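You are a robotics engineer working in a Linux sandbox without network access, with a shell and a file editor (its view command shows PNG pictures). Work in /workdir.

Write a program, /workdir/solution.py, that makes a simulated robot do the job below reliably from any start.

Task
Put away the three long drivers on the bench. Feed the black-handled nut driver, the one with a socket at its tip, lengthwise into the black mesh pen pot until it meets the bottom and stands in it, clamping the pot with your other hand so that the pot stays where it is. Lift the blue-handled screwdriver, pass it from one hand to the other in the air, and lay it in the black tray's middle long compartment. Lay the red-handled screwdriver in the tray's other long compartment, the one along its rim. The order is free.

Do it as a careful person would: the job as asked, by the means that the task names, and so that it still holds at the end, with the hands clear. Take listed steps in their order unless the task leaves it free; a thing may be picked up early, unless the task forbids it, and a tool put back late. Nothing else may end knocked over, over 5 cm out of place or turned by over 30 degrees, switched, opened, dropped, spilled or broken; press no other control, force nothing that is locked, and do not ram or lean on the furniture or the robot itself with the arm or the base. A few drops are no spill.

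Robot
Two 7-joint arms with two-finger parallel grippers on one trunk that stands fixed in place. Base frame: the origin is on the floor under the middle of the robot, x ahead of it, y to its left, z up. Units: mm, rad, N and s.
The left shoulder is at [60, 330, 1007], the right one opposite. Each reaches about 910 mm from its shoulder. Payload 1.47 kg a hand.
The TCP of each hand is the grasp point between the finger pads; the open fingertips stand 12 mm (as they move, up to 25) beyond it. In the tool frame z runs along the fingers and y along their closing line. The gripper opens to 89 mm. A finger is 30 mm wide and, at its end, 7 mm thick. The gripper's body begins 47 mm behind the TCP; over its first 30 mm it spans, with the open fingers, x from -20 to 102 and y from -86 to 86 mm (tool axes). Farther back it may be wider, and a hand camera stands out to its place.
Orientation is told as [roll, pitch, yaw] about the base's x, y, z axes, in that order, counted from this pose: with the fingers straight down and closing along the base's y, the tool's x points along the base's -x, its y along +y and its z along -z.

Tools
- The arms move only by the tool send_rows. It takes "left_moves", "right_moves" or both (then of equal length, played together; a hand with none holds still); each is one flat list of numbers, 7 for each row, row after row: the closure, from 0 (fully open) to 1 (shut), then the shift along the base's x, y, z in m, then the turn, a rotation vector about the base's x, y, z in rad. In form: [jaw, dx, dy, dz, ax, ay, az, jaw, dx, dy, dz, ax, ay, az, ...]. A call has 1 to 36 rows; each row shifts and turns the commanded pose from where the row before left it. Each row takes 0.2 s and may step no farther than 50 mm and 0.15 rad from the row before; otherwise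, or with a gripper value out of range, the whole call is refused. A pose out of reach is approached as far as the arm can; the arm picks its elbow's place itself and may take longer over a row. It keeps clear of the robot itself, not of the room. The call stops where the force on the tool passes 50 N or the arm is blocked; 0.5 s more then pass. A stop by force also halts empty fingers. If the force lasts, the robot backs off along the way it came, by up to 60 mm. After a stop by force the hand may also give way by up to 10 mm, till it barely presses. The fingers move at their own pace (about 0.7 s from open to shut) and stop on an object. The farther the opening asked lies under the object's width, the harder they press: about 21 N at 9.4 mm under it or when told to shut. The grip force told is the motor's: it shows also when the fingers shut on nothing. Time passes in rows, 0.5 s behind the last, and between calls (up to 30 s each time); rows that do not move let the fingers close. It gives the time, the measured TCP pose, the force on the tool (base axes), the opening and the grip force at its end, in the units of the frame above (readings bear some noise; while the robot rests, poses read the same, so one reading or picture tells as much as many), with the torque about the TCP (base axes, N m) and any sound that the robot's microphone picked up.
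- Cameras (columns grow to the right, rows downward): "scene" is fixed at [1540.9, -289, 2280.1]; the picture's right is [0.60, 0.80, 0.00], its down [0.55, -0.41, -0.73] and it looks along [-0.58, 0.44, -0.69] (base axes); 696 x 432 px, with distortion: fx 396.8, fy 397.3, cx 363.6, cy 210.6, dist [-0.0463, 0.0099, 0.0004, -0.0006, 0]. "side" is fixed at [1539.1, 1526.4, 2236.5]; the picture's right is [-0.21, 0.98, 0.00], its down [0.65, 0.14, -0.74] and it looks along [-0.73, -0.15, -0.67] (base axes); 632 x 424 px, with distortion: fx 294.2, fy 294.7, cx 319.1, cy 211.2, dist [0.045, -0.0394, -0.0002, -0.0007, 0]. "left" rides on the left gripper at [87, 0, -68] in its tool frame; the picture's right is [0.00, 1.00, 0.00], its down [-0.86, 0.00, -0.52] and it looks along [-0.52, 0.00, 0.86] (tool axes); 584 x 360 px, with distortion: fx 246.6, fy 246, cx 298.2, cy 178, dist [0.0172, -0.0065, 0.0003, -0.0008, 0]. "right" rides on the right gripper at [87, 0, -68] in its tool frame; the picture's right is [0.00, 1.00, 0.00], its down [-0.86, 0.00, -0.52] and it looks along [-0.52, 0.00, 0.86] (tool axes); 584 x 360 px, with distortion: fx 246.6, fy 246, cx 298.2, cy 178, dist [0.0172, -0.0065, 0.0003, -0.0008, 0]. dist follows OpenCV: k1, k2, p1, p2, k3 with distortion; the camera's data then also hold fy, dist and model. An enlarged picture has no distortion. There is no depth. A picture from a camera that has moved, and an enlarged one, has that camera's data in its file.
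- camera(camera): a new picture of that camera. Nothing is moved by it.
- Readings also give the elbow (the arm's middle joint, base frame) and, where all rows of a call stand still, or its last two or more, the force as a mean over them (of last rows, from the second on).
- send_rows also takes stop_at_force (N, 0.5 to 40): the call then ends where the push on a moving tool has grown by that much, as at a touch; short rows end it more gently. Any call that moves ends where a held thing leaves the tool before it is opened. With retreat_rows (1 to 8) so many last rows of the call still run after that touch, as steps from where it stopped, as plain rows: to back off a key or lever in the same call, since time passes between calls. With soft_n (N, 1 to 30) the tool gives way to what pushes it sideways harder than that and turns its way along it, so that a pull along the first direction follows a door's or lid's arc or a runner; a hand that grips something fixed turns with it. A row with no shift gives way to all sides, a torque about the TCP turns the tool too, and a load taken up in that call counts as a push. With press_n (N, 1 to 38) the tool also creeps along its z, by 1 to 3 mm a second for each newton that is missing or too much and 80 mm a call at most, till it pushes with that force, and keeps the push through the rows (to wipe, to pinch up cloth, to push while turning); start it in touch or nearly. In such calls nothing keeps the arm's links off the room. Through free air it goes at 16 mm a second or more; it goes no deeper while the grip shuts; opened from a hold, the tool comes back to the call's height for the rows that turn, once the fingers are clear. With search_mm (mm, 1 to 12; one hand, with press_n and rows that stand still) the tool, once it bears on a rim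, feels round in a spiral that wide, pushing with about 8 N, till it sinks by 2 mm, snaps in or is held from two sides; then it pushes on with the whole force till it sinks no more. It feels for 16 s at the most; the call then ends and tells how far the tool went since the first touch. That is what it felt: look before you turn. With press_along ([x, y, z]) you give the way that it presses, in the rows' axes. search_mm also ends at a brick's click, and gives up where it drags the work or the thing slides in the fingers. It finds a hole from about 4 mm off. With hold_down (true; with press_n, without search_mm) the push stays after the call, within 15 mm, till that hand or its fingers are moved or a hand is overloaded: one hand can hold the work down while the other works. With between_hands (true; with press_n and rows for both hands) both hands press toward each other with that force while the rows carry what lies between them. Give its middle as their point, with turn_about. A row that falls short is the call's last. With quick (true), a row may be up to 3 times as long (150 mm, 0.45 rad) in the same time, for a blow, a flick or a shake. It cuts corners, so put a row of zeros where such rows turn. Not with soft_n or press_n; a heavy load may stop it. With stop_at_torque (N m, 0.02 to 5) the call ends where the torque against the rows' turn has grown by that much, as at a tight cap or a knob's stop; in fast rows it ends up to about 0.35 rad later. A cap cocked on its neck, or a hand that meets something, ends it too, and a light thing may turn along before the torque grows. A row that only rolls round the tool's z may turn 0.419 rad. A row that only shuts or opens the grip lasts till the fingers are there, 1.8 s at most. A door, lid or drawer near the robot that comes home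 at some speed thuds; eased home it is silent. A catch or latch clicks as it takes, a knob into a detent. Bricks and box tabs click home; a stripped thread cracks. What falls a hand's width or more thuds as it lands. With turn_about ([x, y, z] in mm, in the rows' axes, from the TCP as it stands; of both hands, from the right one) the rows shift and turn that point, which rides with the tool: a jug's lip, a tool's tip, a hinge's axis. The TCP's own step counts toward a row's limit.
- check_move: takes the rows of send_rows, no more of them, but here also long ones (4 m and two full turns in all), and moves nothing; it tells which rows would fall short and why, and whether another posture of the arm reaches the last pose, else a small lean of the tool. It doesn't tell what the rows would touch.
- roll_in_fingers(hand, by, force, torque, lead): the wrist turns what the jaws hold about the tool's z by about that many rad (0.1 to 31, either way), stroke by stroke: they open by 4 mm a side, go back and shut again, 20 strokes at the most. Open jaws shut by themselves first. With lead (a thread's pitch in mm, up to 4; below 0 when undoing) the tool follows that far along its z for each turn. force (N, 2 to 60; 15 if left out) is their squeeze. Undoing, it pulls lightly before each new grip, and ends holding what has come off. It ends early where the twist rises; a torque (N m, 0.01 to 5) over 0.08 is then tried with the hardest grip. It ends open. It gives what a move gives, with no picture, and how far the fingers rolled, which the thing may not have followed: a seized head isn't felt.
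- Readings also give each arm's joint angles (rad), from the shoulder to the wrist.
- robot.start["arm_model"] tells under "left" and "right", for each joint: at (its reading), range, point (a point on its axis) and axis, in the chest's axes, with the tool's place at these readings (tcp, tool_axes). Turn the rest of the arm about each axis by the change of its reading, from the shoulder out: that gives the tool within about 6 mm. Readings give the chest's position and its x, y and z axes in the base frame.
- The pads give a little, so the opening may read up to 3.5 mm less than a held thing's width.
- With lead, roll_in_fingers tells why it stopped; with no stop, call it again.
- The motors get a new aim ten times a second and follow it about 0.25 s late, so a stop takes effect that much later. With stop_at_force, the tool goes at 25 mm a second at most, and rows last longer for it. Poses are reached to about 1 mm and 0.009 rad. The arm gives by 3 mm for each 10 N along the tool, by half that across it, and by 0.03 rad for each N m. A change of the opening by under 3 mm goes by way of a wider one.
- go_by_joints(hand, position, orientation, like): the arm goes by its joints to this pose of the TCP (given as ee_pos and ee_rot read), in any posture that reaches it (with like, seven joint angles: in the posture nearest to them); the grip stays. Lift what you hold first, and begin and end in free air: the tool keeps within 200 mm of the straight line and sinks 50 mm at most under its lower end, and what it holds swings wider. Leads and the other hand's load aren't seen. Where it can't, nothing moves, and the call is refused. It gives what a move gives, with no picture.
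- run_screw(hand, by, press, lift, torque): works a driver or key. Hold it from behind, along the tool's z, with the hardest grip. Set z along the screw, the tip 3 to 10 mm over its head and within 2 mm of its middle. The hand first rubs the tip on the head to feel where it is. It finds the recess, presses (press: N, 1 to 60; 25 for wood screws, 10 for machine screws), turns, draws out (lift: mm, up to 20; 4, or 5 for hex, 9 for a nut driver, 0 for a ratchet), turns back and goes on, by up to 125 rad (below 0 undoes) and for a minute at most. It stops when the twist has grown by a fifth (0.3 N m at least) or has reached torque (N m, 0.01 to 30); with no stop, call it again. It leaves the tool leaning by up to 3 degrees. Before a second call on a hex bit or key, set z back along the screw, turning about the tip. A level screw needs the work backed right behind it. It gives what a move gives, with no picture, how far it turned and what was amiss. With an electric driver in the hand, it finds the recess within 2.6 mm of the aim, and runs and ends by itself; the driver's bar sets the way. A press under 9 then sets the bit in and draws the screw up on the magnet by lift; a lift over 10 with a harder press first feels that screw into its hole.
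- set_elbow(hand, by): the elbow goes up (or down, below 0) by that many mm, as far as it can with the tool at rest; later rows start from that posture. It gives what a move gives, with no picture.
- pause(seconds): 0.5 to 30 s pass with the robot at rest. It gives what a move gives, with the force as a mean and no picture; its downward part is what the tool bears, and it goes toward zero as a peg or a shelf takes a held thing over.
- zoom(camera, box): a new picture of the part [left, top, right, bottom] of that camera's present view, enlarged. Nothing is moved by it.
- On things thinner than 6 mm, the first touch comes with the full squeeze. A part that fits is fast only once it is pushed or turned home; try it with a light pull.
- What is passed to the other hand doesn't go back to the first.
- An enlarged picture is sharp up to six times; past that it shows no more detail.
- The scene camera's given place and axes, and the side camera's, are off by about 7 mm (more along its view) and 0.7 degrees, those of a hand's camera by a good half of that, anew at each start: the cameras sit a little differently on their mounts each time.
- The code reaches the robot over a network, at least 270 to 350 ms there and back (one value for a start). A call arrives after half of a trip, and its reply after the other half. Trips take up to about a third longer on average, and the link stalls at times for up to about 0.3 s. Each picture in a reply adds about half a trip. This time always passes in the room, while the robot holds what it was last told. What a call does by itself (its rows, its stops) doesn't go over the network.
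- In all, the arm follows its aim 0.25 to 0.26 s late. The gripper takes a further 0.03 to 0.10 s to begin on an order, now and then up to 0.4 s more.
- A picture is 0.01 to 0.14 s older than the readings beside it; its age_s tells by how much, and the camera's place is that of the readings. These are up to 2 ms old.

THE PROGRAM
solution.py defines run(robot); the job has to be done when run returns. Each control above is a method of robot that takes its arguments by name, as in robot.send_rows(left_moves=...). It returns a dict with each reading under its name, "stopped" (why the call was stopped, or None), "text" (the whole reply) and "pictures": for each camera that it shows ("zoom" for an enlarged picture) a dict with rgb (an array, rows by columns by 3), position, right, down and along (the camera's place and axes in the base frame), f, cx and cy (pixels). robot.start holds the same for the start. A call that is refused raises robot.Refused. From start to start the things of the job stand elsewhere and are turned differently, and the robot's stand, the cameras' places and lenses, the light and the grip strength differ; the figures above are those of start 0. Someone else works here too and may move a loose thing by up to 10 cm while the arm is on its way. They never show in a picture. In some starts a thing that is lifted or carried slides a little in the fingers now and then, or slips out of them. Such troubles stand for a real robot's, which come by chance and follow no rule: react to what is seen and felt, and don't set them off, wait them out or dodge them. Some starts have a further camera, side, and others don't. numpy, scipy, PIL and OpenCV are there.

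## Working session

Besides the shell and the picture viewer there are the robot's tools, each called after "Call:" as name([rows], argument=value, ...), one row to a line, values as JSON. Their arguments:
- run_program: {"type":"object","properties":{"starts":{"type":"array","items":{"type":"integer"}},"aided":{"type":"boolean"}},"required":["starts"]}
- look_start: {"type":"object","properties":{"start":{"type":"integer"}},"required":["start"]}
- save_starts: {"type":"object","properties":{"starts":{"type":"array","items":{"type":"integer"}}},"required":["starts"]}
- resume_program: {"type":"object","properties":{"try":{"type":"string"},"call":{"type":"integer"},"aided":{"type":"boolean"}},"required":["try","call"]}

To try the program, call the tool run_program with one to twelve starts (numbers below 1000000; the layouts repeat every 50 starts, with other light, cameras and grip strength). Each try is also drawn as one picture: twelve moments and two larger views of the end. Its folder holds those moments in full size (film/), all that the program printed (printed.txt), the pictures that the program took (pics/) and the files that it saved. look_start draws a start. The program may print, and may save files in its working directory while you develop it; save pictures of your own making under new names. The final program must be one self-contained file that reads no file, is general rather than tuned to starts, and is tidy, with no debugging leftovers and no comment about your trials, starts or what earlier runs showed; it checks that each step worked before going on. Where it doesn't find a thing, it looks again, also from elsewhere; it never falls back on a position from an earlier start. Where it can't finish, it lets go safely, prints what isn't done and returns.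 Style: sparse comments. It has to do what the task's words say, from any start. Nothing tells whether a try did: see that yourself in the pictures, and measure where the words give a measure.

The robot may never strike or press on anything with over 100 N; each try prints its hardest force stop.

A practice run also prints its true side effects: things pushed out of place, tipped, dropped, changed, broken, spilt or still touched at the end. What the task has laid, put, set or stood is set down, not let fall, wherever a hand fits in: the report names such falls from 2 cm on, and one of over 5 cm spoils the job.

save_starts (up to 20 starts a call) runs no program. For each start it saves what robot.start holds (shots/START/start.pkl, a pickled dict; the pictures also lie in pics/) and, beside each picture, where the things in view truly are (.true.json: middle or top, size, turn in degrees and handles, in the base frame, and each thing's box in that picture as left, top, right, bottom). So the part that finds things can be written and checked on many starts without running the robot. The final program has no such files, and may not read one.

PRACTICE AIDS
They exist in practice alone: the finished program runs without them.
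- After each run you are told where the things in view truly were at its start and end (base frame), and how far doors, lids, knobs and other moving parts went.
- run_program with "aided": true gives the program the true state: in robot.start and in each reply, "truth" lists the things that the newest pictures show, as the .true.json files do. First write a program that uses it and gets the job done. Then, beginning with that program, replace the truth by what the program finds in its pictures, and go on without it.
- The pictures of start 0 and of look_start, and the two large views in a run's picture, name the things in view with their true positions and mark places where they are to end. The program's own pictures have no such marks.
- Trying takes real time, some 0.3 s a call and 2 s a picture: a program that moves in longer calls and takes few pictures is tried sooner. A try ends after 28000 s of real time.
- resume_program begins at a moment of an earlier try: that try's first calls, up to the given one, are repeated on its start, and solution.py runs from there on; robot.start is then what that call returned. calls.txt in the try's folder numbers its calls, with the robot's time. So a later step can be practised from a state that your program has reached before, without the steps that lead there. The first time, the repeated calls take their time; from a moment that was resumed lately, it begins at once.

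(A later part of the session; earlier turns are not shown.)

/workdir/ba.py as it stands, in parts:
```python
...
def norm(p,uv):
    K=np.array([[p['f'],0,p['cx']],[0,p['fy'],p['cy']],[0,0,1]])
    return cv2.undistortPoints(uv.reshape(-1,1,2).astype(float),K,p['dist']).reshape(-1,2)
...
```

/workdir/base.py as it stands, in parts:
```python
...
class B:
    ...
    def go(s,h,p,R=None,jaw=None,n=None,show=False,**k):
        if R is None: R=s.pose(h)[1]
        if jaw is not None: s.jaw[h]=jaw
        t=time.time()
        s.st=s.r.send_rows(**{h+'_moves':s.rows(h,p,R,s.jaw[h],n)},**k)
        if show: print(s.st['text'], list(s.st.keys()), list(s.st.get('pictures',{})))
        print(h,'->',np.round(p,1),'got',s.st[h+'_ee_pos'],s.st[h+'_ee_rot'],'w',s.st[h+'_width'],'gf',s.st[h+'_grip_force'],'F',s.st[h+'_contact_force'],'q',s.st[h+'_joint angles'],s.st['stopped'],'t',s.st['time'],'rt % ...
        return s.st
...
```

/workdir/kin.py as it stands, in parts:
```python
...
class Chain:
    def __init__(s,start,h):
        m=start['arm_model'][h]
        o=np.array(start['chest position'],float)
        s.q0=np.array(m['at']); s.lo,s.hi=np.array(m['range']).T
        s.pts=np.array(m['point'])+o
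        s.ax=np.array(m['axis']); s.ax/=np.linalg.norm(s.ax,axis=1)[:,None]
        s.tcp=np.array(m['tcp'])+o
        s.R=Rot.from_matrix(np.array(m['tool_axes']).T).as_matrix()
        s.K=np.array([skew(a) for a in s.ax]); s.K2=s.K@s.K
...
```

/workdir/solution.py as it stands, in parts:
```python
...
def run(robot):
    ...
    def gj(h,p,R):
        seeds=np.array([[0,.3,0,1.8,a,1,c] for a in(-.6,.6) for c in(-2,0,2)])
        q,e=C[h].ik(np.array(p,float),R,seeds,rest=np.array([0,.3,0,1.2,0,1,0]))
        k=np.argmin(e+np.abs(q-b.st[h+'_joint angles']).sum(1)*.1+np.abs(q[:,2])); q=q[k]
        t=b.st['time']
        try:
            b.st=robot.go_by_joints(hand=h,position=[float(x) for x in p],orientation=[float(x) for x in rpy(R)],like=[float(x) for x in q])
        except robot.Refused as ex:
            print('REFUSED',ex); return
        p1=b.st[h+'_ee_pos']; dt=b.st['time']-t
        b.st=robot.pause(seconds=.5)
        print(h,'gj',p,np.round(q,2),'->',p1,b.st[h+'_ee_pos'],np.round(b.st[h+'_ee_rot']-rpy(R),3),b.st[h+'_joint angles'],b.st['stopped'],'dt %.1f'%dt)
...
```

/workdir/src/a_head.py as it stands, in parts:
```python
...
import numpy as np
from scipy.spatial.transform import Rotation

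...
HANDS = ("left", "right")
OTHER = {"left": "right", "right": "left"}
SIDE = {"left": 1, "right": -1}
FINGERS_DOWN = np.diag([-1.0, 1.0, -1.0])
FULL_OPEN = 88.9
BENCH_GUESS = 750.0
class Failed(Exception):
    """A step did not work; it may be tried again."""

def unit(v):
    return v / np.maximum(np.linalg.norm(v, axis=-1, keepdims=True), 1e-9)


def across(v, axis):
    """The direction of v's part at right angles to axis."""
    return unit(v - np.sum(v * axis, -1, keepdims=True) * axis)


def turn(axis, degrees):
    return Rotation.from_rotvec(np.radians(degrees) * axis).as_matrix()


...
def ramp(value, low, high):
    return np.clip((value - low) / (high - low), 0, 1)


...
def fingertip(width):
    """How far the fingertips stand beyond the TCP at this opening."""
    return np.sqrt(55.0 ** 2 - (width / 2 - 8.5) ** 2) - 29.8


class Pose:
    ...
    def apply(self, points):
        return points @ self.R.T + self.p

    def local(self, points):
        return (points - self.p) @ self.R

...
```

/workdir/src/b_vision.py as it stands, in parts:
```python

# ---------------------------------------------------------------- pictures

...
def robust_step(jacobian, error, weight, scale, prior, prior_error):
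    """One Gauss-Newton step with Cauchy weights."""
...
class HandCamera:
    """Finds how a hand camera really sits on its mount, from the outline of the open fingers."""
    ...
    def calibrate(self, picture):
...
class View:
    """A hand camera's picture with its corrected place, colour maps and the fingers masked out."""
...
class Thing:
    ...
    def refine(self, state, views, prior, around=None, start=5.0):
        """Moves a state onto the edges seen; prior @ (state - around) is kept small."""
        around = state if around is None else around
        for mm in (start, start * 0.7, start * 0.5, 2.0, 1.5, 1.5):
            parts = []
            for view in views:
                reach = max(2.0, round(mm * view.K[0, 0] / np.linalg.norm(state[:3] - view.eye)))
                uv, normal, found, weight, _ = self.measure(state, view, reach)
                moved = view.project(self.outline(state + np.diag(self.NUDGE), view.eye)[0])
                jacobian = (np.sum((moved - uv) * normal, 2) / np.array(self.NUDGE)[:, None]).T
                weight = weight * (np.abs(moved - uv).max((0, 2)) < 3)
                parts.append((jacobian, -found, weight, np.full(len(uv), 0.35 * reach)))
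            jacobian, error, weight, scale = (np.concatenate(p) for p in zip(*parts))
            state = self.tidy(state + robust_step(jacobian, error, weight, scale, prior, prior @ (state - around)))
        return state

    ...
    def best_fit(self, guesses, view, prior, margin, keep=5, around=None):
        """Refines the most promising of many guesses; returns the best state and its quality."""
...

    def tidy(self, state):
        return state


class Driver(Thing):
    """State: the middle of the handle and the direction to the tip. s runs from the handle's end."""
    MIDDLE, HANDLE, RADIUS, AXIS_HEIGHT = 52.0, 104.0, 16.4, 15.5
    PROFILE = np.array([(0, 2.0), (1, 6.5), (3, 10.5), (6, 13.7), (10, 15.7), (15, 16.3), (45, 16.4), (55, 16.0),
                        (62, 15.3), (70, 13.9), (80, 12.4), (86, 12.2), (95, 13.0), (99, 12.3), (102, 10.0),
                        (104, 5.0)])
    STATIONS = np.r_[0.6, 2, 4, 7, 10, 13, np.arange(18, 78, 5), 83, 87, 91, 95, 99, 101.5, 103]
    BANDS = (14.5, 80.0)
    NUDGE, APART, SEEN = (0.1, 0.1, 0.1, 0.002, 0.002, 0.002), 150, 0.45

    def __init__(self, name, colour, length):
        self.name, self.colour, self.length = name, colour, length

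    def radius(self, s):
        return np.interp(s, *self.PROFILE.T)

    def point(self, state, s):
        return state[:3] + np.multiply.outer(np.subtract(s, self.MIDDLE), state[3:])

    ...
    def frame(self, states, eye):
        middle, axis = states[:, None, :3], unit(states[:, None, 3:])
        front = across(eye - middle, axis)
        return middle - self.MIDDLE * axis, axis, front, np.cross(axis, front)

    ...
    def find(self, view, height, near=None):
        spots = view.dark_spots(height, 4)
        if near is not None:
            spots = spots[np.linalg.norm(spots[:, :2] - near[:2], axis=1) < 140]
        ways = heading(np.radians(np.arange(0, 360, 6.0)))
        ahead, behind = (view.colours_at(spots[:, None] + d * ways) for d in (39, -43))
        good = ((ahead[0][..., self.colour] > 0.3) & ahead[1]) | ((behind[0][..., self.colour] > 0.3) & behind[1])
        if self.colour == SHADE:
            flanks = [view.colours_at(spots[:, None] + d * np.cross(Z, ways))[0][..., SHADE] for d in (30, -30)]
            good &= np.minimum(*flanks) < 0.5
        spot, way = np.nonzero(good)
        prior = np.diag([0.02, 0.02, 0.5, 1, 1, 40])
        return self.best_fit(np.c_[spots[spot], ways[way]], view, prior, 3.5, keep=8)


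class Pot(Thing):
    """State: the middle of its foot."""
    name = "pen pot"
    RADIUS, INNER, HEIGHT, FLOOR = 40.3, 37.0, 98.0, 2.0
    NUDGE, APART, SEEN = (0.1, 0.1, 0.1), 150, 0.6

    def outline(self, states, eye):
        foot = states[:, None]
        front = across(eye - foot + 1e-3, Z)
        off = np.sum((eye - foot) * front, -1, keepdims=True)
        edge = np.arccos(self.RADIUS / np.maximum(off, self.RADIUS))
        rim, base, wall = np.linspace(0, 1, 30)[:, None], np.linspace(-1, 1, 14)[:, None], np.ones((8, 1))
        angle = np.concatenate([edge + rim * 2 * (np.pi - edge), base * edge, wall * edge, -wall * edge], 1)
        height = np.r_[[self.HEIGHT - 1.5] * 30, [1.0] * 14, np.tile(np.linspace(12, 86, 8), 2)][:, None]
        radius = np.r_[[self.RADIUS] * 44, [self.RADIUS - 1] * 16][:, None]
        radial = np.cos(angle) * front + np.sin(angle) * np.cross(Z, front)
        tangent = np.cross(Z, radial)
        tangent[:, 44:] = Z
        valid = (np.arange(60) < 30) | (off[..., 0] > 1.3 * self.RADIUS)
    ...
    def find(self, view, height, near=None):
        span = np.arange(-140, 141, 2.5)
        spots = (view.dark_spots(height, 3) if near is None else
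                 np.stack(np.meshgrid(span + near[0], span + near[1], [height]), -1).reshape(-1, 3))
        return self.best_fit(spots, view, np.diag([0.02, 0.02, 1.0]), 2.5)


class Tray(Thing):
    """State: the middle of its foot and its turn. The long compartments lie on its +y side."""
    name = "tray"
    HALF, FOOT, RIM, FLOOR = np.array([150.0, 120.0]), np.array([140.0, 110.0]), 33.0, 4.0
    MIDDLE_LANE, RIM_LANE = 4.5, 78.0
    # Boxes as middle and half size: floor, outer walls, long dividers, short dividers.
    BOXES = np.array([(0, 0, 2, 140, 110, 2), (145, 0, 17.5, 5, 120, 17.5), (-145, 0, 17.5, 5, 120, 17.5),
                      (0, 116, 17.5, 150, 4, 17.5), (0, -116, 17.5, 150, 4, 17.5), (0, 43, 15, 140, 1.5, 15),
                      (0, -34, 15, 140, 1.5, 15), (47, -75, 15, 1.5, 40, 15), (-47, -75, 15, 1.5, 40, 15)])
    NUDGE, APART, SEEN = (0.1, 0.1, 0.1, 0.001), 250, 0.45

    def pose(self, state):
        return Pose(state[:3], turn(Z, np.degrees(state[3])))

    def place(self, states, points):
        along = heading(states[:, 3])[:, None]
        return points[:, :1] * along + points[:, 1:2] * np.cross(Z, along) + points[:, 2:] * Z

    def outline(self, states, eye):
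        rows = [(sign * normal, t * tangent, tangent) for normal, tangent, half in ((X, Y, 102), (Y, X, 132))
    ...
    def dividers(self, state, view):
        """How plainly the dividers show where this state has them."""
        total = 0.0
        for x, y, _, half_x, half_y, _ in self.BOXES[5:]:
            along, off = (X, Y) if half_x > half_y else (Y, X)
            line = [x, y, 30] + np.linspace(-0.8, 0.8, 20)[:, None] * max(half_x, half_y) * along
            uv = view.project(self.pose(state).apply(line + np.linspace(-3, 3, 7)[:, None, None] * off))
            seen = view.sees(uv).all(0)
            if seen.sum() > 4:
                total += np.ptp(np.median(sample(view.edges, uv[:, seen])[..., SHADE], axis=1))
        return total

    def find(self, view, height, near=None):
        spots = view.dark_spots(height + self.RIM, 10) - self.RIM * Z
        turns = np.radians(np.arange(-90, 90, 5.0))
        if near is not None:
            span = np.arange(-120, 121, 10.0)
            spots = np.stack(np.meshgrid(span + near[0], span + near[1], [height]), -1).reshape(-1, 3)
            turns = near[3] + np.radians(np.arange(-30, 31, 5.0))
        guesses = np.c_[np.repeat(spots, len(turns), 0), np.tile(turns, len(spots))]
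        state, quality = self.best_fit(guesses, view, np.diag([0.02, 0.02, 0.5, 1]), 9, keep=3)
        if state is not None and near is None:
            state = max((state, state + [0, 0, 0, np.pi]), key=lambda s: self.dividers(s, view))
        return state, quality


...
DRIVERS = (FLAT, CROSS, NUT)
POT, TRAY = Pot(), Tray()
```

View /workdir/v/b.png

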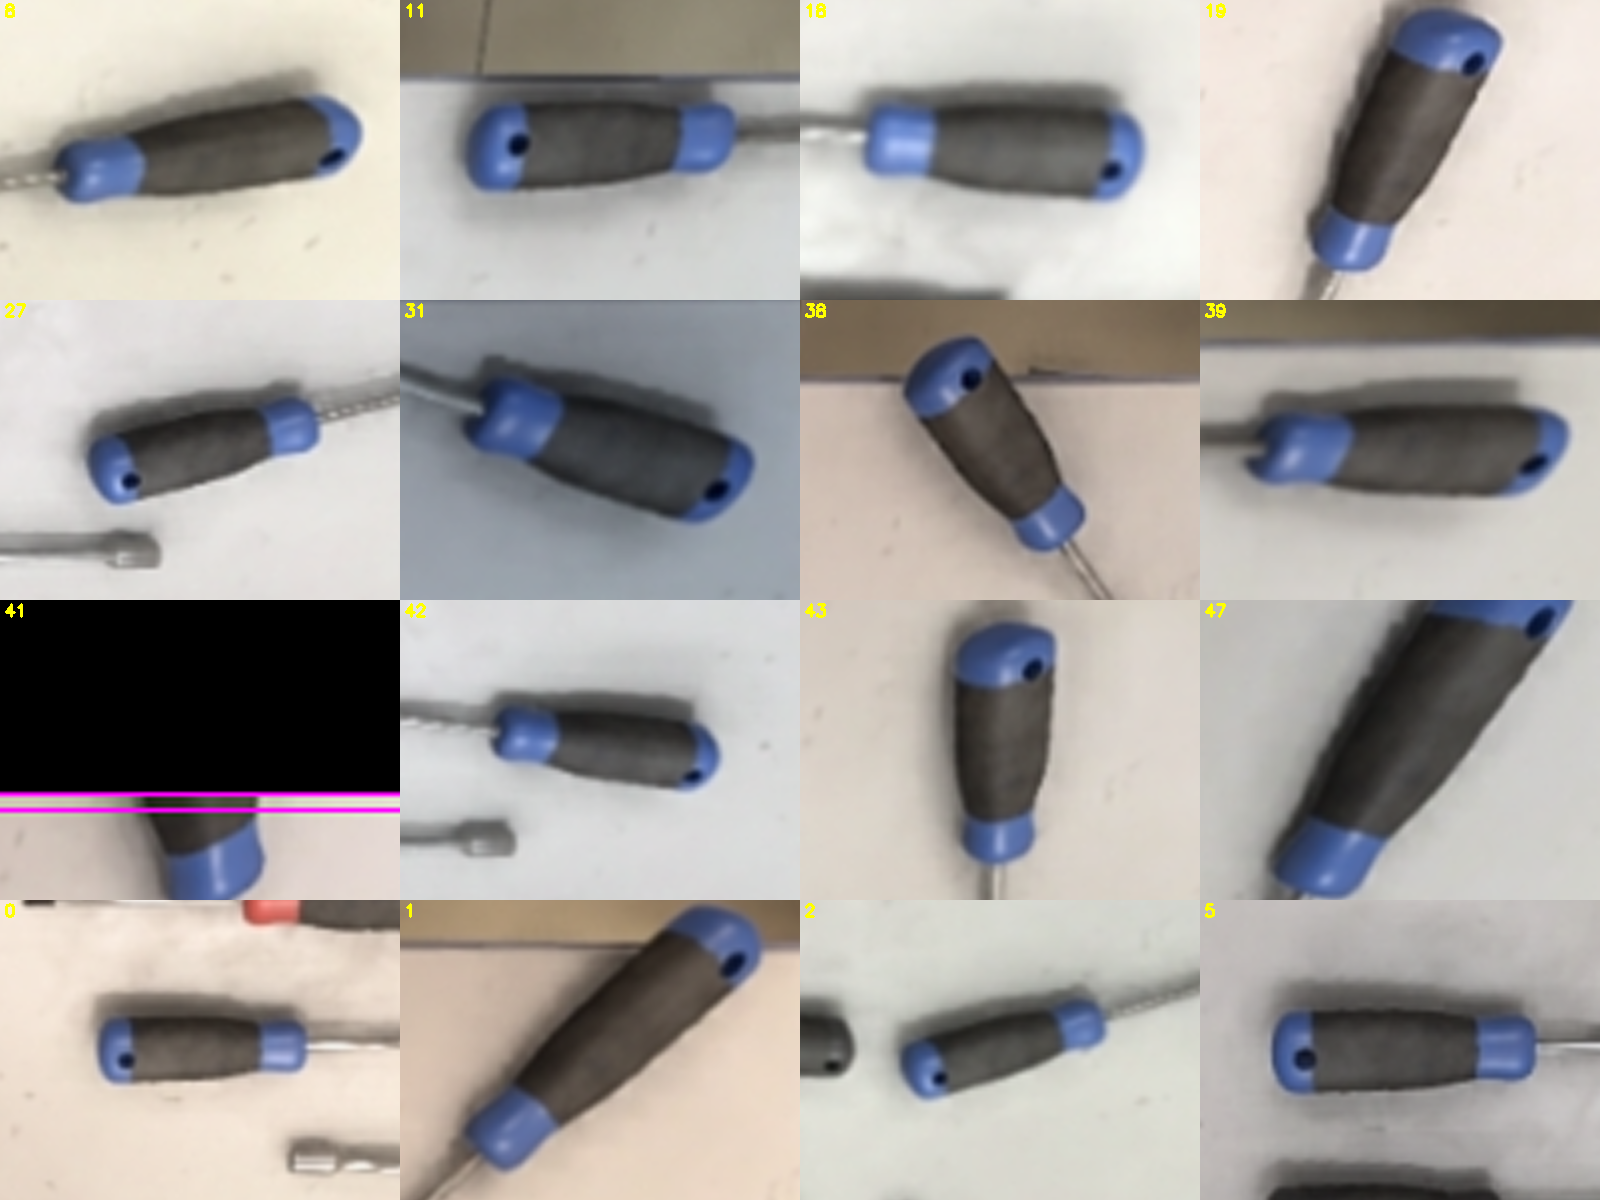

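```bash
cd /workdir; python - <<'E'
s=open('src/b_vision.py').read()
s=s.replace('''            state = self.tidy(state + robust_step(jacobian, error, weight, scale, prior, prior @ (state - around)))
''','''            free = self.freedoms(state)
            step = robust_step(jacobian @ free, error, weight, scale, prior @ free, prior @ (state - around))
            state = self.tidy(state + free @ step)
''')
s=s.replace('''    def tidy(self, state):
        return state
''','''    def freedoms(self, state):
        return np.eye(len(state))

    def tidy(self, state):
        return state
''')
s=s.replace('''    def tidy(self, state):
        return np.r_[state[:3], unit(state[3:])]
''','''    def freedoms(self, state):
        return null_space([np.r_[0, 0, 0, state[3:]]])

    def tidy(self, state):
        return np.r_[state[:3], unit(state[3:])]
''')
open('src/b_vision.py','w').write(s)
s=open('src/a_head.py').read()
s=s.replace("from scipy.spatial.transform","from scipy.linalg import null_space\nfrom scipy.spatial.distance import cdist\nfrom scipy.spatial.transform")
open('src/a_head.py','w').write(s)
E
python t_find.py 0 50 "(FLAT,)"
```

```text
41 left blue screwdriver WRONG 0.24 [ 876.98 -650.71  765.3    -0.43   -0.9     0.  ] [348.87 372.04]
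('blue screwdriver', 'left') 49 / 50 mean [ 1.07 -0.03  0.23  0.01 -0.91] sd [1.3  1.33 0.59 0.86 0.39] q [0.75 0.8  0.91] wrongq 0.24
('blue screwdriver', 'right') 23 / 50 mean [ 0.67 -0.48  0.34  0.27 -0.99] sd [2.48 1.91 0.45 1.28 0.7 ] q [0.52 0.67 0.88] wrongq 0.28
22.64364457130432
```

```bash
cd /workdir; cat > src/c_arms.py <<'E'


# ---------------------------------------------------------------- arms

def hand_spheres(width):
    """Spheres (x, y, z, radius) that stand for the gripper, its camera and the wrist, in the tool frame."""
    tip, half = fingertip(width), width / 2
    joint = np.array([half + 9, tip - 46])
    knuckle = np.array([39 + 0.385 * width, -45 - 25 * (width / FULL_OPEN) ** 2.5])
    finger = ([(x, half + 3.3, tip - 3.3, 3.3) for x in (-12, -4, 4, 12)]
              + [(x, half + 6, tip - z, 6) for x in (-9, 0, 9) for z in (14, 24, 34)]
              + [(-7, *joint, 9), (7, *joint, 9), (0, *(joint + knuckle) / 2, 12), (0, *knuckle, 14),
                 (0, 36, -72, 22), (0, 14, -72, 26), (0, 20, -105, 32), (0, 12, -140, 38)])
    rest = [(0, 0, -180, 42), (0, 0, -215, 45), (88, 0, -81, 21), (62, 0, -102, 15), (-40, 0, -100, 24)]
    return np.r_[finger, np.array(finger) * [1, -1, 1, 1], rest]


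def placed(spheres, p, R):
    """The spheres at one or many poses."""
    middles = spheres[:, :3] @ np.swapaxes(R, -1, -2) + p[..., None, :]
    return np.concatenate([middles, np.broadcast_to(spheres[:, 3:], middles.shape[:-1] + (1,))], -1)


def stacked(poses):
    return np.array([pose.p for pose in poses]), np.array([pose.R for pose in poses])


def pointing(z, x):
    """The tool's axes with the fingers along z and the camera on the side of x."""
    z = unit(z)
    x = across(x, z)
    return np.c_[x, np.cross(z, x), z]


class Arm:
    """Kinematics for batches of joint angles."""
    EASY = np.array([0.0, 0.3, 0.0, 1.2, 0.0, 1.0, 0.0])
    PULL = np.array([0.12, 0.12, 0.4, 0.12, 0.12, 0.12, 0.04])
    SEEDS = np.array([[0, 0.3, 0, 1.2, 0, 1, roll] for roll in (-2, 0, 2)]
                     + [[0, 0.4, 0, 1.8, 1.5, 1.2, roll] for roll in (-2, 0, 2)])

    def __init__(self, start, hand):
        model, chest = start["arm_model"][hand], Pose(start["chest position"], np.transpose(start["chest axes"]))
        self.zero, (self.low, self.high) = np.array(model["at"]), np.transpose(model["range"])
        self.points, self.axes = chest.apply(np.array(model["point"])), unit(np.array(model["axis"]) @ chest.R.T)
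        self.tcp = chest.apply(np.array(model["tcp"]))
        self.tool = Rotation.from_matrix(chest.R @ np.transpose(model["tool_axes"])).as_matrix()
        self.cross = np.array([np.cross(np.eye(3), axis) for axis in self.axes])

    def forward(self, q):
        R, shift, points, axes = np.eye(3)[None], np.zeros((len(q), 3)), [], []
        for angle, point, axis, K in zip((q - self.zero).T[..., None, None], self.points, self.axes, self.cross):
            points.append(R @ point + shift)
            R = R @ (np.eye(3) + np.sin(angle) * K + (1 - np.cos(angle)) * (K @ K))
            axes.append(R @ axis)
            shift = points[-1] - R @ point
        return R @ self.tcp + shift, R @ self.tool, np.stack(points, 1), np.stack(axes, 1)

    def solve(self, p, R, q, rounds=36):
        """Joint angles near q for the poses, and what each posture costs (infinite if it falls short)."""
        for left in range(rounds, -1, -1):
            tcp, tool, points, axes = self.forward(q)
            error = np.c_[(p - tcp) / 300, Rotation.from_matrix(R @ tool.swapaxes(1, 2)).as_rotvec()]
            if not left:
                return q, np.where(np.abs(error).max(1) < 0.004, self.strain(q), np.inf)
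            J = np.concatenate([np.cross(axes, tcp[:, None] - points) / 300, axes], 2).swapaxes(1, 2)
            drift = self.PULL * (self.EASY - q) + np.clip(q, self.low + 0.5, self.high - 0.5) - q
            drift = drift[..., None] * (left > 6)
            gains = np.linalg.solve(J @ J.swapaxes(1, 2) + 1e-3 * np.eye(6), error[..., None] - J @ drift)
            step = (J.swapaxes(1, 2) @ gains + drift)[..., 0]
            step *= 0.4 / np.maximum(np.abs(step).max(1, keepdims=True), 0.4)
            q = np.clip(q + step, self.low + 0.05, self.high - 0.05)

    def strain(self, q):
        """Grows near a joint's stop, with the arm stretched, the wrist straight or the elbow swung out."""
        room = np.minimum(q - self.low, self.high - q)
        return (3 * (ramp(room, 0.45, 0) ** 2).sum(1) + 3 * ramp(q[:, 3], 2.2, 2.75) ** 2
                + 3 * ramp(q[:, 5], 0.5, 0) + 0.5 * q[:, 2] ** 2 + 2 * ramp(np.abs(q[:, 0]), 1.2, 2.0))

    def spheres(self, q, tool_spheres):
        """Spheres on the links from the elbow on, and those that ride on the tool."""
        tcp, tool, points, _ = self.forward(q)
        elbow, wrist = points[:, 3:4], points[:, 5:6]
        links = elbow + np.linspace(0, 1, 7)[:, None] * (wrist - elbow)
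        radii = np.broadcast_to(np.linspace(70, 55, 7)[:, None], (len(q), 7, 1))
        return np.concatenate([np.concatenate([links, radii], 2), placed(tool_spheres, tcp, tool)], 1)


class Rig:
    """The robot: its readings, plain moves and pictures."""

    def __init__(self, robot):
        self.robot, self.now = robot, robot.start
        self.arms = {hand: Arm(robot.start, hand) for hand in HANDS}
        self.jaw = {hand: max(0.0, 1 - self.width(hand) / FULL_OPEN) for hand in HANDS}
        self.cameras = {}

    def tool(self, hand):
        return Pose(self.now[hand + "_ee_pos"],
                    Rotation.from_euler("xyz", self.now[hand + "_ee_rot"]).as_matrix() @ FINGERS_DOWN)

    def joints(self, hand):
        return np.array(self.now[hand + "_joint angles"])

    def width(self, hand):
        return self.now[hand + "_width"]

    def call(self, control, **arguments):
        try:
            self.now = getattr(self.robot, control)(**arguments)
        except self.robot.Refused as refusal:
            raise Failed(f"{control} was refused: {refusal}") from None
        return self.now["stopped"]

    def rows(self, hand, steps, **options):
        """Plays steps (shift in mm, turn in rad); returns why they were stopped, if they were."""
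        rows = np.c_[np.full(len(steps), self.jaw[hand]), np.array(steps) / [1000, 1000, 1000, 1, 1, 1]]
        return self.call("send_rows", **{hand + "_moves": rows.ravel().tolist()}, **options)

    def way_to(self, hand, goal):
        tool = self.tool(hand)
        return np.r_[goal.p - tool.p, Rotation.from_matrix(goal.R @ tool.R.T).as_rotvec()]

    def line(self, hand, goal, step=22.0):
        """Moves straight to a pose through free air, easing in and out."""
        way = self.way_to(hand, goal)
        count = int(np.clip(2 + 1.6 * max(np.linalg.norm(way[:3]) / step, np.linalg.norm(way[3:]) / 0.1), 2, 35))
        shares = np.r_[np.diff(-0.5 * np.cos(np.linspace(0, np.pi, count + 1))), 0]
        stopped = self.rows(hand, shares[:, None] * way)
        if stopped or np.linalg.norm(self.way_to(hand, goal)[:3]) > 8:
            raise Failed(f"the {hand} hand did not get there ({stopped})")

    def feel(self, hand, goal, step, force):
        """Moves slowly towards a pose; tells whether the hand or its load touched something."""
        way = self.way_to(hand, goal)
        count = int(np.clip(1 + np.linalg.norm(way[:3]) / step, 2, 35))
        return bool(self.rows(hand, [way / count] * count + [0 * way], stop_at_force=force))

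    def grip(self, hand, opening):
        self.jaw[hand] = float(np.clip(1 - opening / FULL_OPEN, 0, 1))
        self.rows(hand, np.zeros((4, 6)))
        return self.width(hand)

    def swing(self, hand, q):
        tcp, tool = self.arms[hand].forward(q[None])[:2]
        orientation = Rotation.from_matrix(tool[0] @ FINGERS_DOWN).as_euler("xyz")
        stopped = self.call("go_by_joints", hand=hand, position=tcp[0].tolist(), orientation=orientation.tolist(),
                            like=q.tolist())
        if stopped:
            raise Failed(f"the {hand} arm was stopped ({stopped})")

    def view(self, hand, picture=None, calibrate=False):
        picture = picture or self.robot.camera(camera=hand)["pictures"][hand]
        if hand not in self.cameras:
            self.cameras[hand] = HandCamera(picture)
        if calibrate and self.width(hand) > FULL_OPEN - 0.6:
            self.cameras[hand].calibrate(picture)
        return View(picture, self.cameras[hand], [(self.tool(h), self.width(h)) for h in HANDS])
E
cat > src/d_space.py <<'E'


# ---------------------------------------------------------------- the workplace

class Workplace:
    """Knows where things are, finds them again and brings the hands past them."""
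    SURE, LIKELY = 0.6, 0.42
    OVER_BENCH, PAST_THINGS = 75.0, 35.0
    LOOKOUTS = ((490, 230), (490, -230), (450, 0), (420, 500), (680, 250), (680, -150), (400, -480), (300, 150))

    def __init__(self, robot):
        self.rig = Rig(robot)
        self.bench = BENCH_GUESS
        self.places = {}
        self.loads = {}

    # ---- distances

    def outfit(self, hand, width=None):
        """The spheres that ride on a tool."""
        spheres = hand_spheres(self.rig.width(hand) if width is None else width)
        if hand in self.loads:
            driver, state = self.loads[hand]
            spheres = np.r_[spheres, driver.spheres(state)]
        return spheres

    def gaps(self, spheres, hand=None, without=()):
        """For each set of spheres, its distance from the things and, for a hand, from the other arm."""
        points, radius = spheres[..., :3].reshape(-1, 3), spheres[..., 3]
        nearest, balls = np.full(len(points), 1e3), []
        for thing, state in self.places.items():
            if thing in without:
                continue
            if thing in DRIVERS:
                balls.append(thing.spheres(state))
            else:
                nearest = np.minimum(nearest, thing.distance(state, points))
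        if hand:
            other = OTHER[hand]
            balls.append(self.rig.arms[other].spheres(self.rig.joints(other)[None], self.outfit(other))[0])
        for group in balls:
            nearest = np.minimum(nearest, (cdist(points, group[:, :3]) - group[:, 3]).min(1))
        return (nearest.reshape(radius.shape) - radius).min(-1)

    def headroom(self, hand, q):
        """By how much postures keep the distances that are wanted on the way."""
        spheres = self.rig.arms[hand].spheres(q, self.outfit(hand))
        return np.minimum(self.gaps(spheres, hand) - self.PAST_THINGS,
                          (spheres[..., 2] - spheres[..., 3]).min(1) - self.bench - self.OVER_BENCH)

    # ---- postures and ways

    def postures(self, hand, poses, *further):
        """The best posture for each pose and its cost, if the arm can go on from it through the further poses."""
        arm, here = self.rig.arms[hand], self.rig.joints(hand)
        count, seeds = len(poses), len(arm.SEEDS)
        p, R = (np.repeat(a, seeds, 0) for a in stacked(poses))
        q, cost = arm.solve(p, R, np.tile(arm.SEEDS, (count, 1)))
        cost += 0.08 * np.abs(q - here).sum(1)
        best = cost.reshape(count, seeds).argmin(1) + seeds * np.arange(count)
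        first, cost = q[best], cost[best]
        q = first
        for poses in further:
            q, more = arm.solve(*stacked(poses), q, rounds=14)
            links = arm.spheres(q, np.zeros((0, 4)))
            low = (links[..., 2] - links[..., 3]).min(1) - self.bench
            cost = cost + more + np.where(np.minimum(self.gaps(links), low - 25) > 10, 0, np.inf)
        return first, cost

    def travel(self, hand, goal):
        """Takes the arm to a posture, over things if the direct way is not clear."""
        arm, start = self.rig.arms[hand], self.rig.joints(hand)
        if np.abs(goal - start).max() < 0.02:
            return
        wanted = min(0.0, self.headroom(hand, np.array([start, goal])).min()) - 6
        shares = np.linspace(0, 1, 24)[:, None]
        marks = np.array([start, (start + goal) / 2, goal])
        tcp, tool = arm.forward(marks)[:2]
        routes = [[goal]]
        for rise, side in product((70, 140, 220, 300), (0, 120)):
            raised, cost = arm.solve(tcp + [0, side * SIDE[hand], rise], tool, marks, rounds=20)
            routes += [[*raised[use], goal] for use in ([1], [0], [2], [0, 2], [0, 1, 2])
                       if np.isfinite(cost[use]).all()]
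        for route in routes:
            path = np.concatenate([a + shares * (b - a) for a, b in zip([start] + route, route)])
            if self.headroom(hand, path).min() > wanted:
                for q in route:
                    self.rig.swing(hand, q)
                return
        raise Failed(f"there is no clear way for the {hand} arm")

    def go_to_one(self, hand, poses, costs=0.0):
        q, cost = self.postures(hand, poses)
        cost = cost + costs + np.where(self.headroom(hand, q) > -10, 0, np.inf)
        if not np.isfinite(cost.min()):
            raise Failed(f"the {hand} hand can't get there")
        self.travel(hand, q[cost.argmin()])

    def park(self, hand):
        self.go_to_one(hand, [Pose([380, SIDE[hand] * 520, self.bench + 300], pointing(-Z, X))])

    def look_at(self, hand, point, distance=430.0, sights=(-Z,)):
        """Takes a picture of a point, with the camera looking along one of the sights."""
        mount, poses, costs = HandCamera.MOUNT, [], []
        for sight, side, farther in product(sights, range(0, 360, 45), (1.0, 1.2)):
            R = pointing(sight, turn(Z, side) @ X) @ turn(Y, 17)
            poses.append(Pose(point - distance * farther * unit(sight) - R @ mount.p, R))
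            costs.append(farther + 0.2 * abs(np.sin(np.radians(side))))
        self.go_to_one(hand, poses, np.array(costs))
        return self.rig.view(hand, calibrate=True)

    # ---- finding things

    def level(self, thing):
        return self.bench + (thing.AXIS_HEIGHT if thing in DRIVERS else 0.0)

    def agreed(self, thing, state, views):
        """Fits a state to all views that show the thing there; returns it with how well each does."""
        fits = [(view, thing.refine(state, [view], thing.PRIOR, start=7.0)) for view in views]
        good = [view for view, fit in fits if thing.belief(fit, view) > self.LIKELY]
        if len(good) > 1:
            state = thing.refine(state, good, thing.PRIOR * 0.1, start=6.0)
        return state, [thing.belief(state, view) for view in good]

    def identify(self, thing, views):
        for view in views[::-1]:
            state, belief = thing.find(view, self.level(thing))
            if belief > self.LIKELY:
                state, beliefs = self.agreed(thing, state, views)
                if max(beliefs, default=0) > 0.72 or sum(beliefs) > 1.1:
                    self.places[thing] = state
                    return True
        return False

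    def search(self, thing):
        """Looks round the bench until the thing is found."""
        last, views = self.places.pop(thing, None), []
        spots = [np.array([x, y, self.bench]) for x, y in self.LOOKOUTS]
        if last is not None:
            spots = sorted(spots + [np.r_[last[:2], self.bench]], key=lambda spot: np.linalg.norm(spot - last[:3]))
        for spot in spots:
            hand = min(HANDS, key=lambda h: 1000 * (h in self.loads) - SIDE[h] * np.clip(spot[1], -400, 400))
            try:
                self.park(OTHER[hand])
                views.append(self.look_at(hand, spot))
            except Failed:
                continue
            if self.identify(thing, views[-2:]):
                return
        raise Failed(f"the {thing.name} was not found")

    def follow(self, thing, views):
        """Brings a thing's place up to date from the last view; tells how far off it was."""
        old = self.places[thing]
        state = thing.refine(old, views[-1:], thing.PRIOR)
        belief = thing.belief(state, views[-1])
        if belief < 0.75:
            state, belief = max((state, belief), thing.find(views[-1], old[2], old), key=lambda fit: fit[1])
        if belief < self.LIKELY:
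            raise Lost(thing)
        self.places[thing] = self.agreed(thing, state, views)[0] if len(views) > 1 else state
        return np.linalg.norm((self.places[thing] - old) / thing.NUDGE) * thing.NUDGE[0]

    def survey(self):
        start = self.rig.robot.start["pictures"]
        views = [self.rig.view(hand, start.get(hand), calibrate=True) for hand in HANDS]
        for hand, (x, y) in zip(HANDS, self.LOOKOUTS):
            views.append(self.look_at(hand, np.array([x, y, self.bench])))
        for thing in (*DRIVERS, POT, TRAY):
            self.identify(thing, views)
E
python - <<'E'
s=open('/workdir/src/a_head.py').read()
s=s.replace('''def unit(v):''','''class Lost(Failed):
    """A thing is not where it was last seen."""

    def __init__(self, thing):
        super().__init__(f"the {thing.name} is not where it was")
        self.thing = thing


def unit(v):''')
open('/workdir/src/a_head.py','w').write(s)
s=open('/workdir/src/b_vision.py').read()
s=s.replace('''        prior = np.diag([0.02, 0.02, 0.5, 1, 1, 40])
        return self.best_fit(np.c_[spots[spot], ways[way]], view, prior, 3.5, keep=8)''','''        return self.best_fit(np.c_[spots[spot], ways[way]], view, self.PRIOR, 3.5, keep=8)''')
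s=s.replace('''0.002, 0.002, 0.002), 150, 0.45
''','''0.002, 0.002, 0.002), 150, 0.45
    PRIOR = np.diag([0.02, 0.02, 0.5, 1, 1, 40])
''')
s=s.replace('''(0.1, 0.1, 0.1), 150, 0.6
''','''(0.1, 0.1, 0.1), 150, 0.6
    PRIOR = np.diag([0.02, 0.02, 1.0])

    def distance(self, state, points):
        out, up = np.linalg.norm(points[:, :2] - state[:2], axis=1) - self.RADIUS, points[:, 2] - state[2] - self.HEIGHT
        return np.hypot(np.maximum(out, 0), np.maximum(up, 0)) + np.minimum(np.maximum(out, up), 0)
''')
s=s.replace("np.diag([0.02, 0.02, 1.0]), 2.5)","self.PRIOR, 2.5)")
s=s.replace('''0.1, 0.001), 250, 0.45
''','''0.1, 0.001), 250, 0.45
    PRIOR = np.diag([0.02, 0.02, 1.5, 1])
''')
s=s.replace("np.diag([0.02, 0.02, 0.5, 1]), 9,","self.PRIOR, 9,")
s=s.replace('''    def place(self, states, points):''','''    def distance(self, state, points):
        """From the walls and dividers."""
        out = np.abs(self.pose(state).local(points)[:, None] - self.WALLS[:, :3]) - self.WALLS[:, 3:]
        return (np.linalg.norm(np.maximum(out, 0), axis=2) + np.minimum(out.max(2), 0)).min(1)

    def place(self, states, points):''')
s=s.replace('''    # Boxes as middle and half size: floor, outer walls, long dividers, short dividers.
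    BOXES = np.array([(0, 0, 2, 140, 110, 2), (145, 0, 17.5, 5, 120, 17.5), (-145, 0, 17.5, 5, 120, 17.5),
''','''    # Boxes as middle and half size: outer walls, long dividers, short dividers.
    WALLS = np.array([(145, 0, 17.5, 5, 120, 17.5), (-145, 0, 17.5, 5, 120, 17.5),
''')
s=s.replace("self.BOXES[5:]","self.WALLS[4:]")
open('/workdir/src/b_vision.py','w').write(s)
E
grep -n "WALLS" src/b_vision.py; python - <<'E'
import pickle
L=pickle.load(open('/workdir/runs/006_start0/log.pkl','rb'))
for e in L[:3]: print(e[0],e[1],list(e[3].keys()))
st=pickle.load(open('/workdir/shots/0/start.pkl','rb'))
print(st['chest axes'], st['arm_model']['left'])
E
```

```text
389:    WALLS = np.array([(145, 0, 17.5, 5, 120, 17.5), (-145, 0, 17.5, 5, 120, 17.5),
400:        out = np.abs(self.pose(state).local(points)[:, None] - self.WALLS[:, :3]) - self.WALLS[:, 3:]
427:        for x, y, _, half_x, half_y, _ in self.WALLS[4:]:
view left ['stopped', 'text', 'taken', 'truth', 'pictures']
view left ['stopped', 'text', 'taken', 'truth', 'pictures']
view left ['stopped', 'text', 'taken', 'truth', 'pictures']
[[1.0, 0.0, 0.0], [0.0, 1.0, 0.0], [0.0, 0.0, 1.0]] {'at': [0.6922, -0.30491, -0.06981, 1.91515, -0.02094, 1.53065, -2.51537], 'range': [[-3.05433, 3.05433], [-2.02458, 2.05949], [-3.05433, 3.05433], [-0.05236, 3.15905], [-3.05433, 3.05433], [-1.65806, 3.10669], [-3.05433, 3.05433]], 'point': [[60.0, 330.0, 0.0], [60.0, 330.0, 0.0], [-7.7, 386.1, 279.5], [33.1, 357.1, 295.2], [313.8, 156.0, 358.9], [313.8, 156.0, 358.9], [375.4, 111.4, 261.9]], 'axis': [[0.0, 0.0, -1.0], [0.6382, 0.7699, 0.0], [0.2311, -0.1916, -0.9539], [0.5853, 0.8105, -0.021], [-0.8095, 0.5857, 0.0401], [0.5862, 0.8102, 0.0], [0.0, 0.0, 1.0]], 'slides': [False, False, False, False, False, False, False], 'tcp': [375.4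, 111.4, 112.1], 'tool_axes': [[-1.0, 0.0001, 0.0], [0.0001, 1.0, 0.0], [0.0, 0.0, -1.0]]}
```

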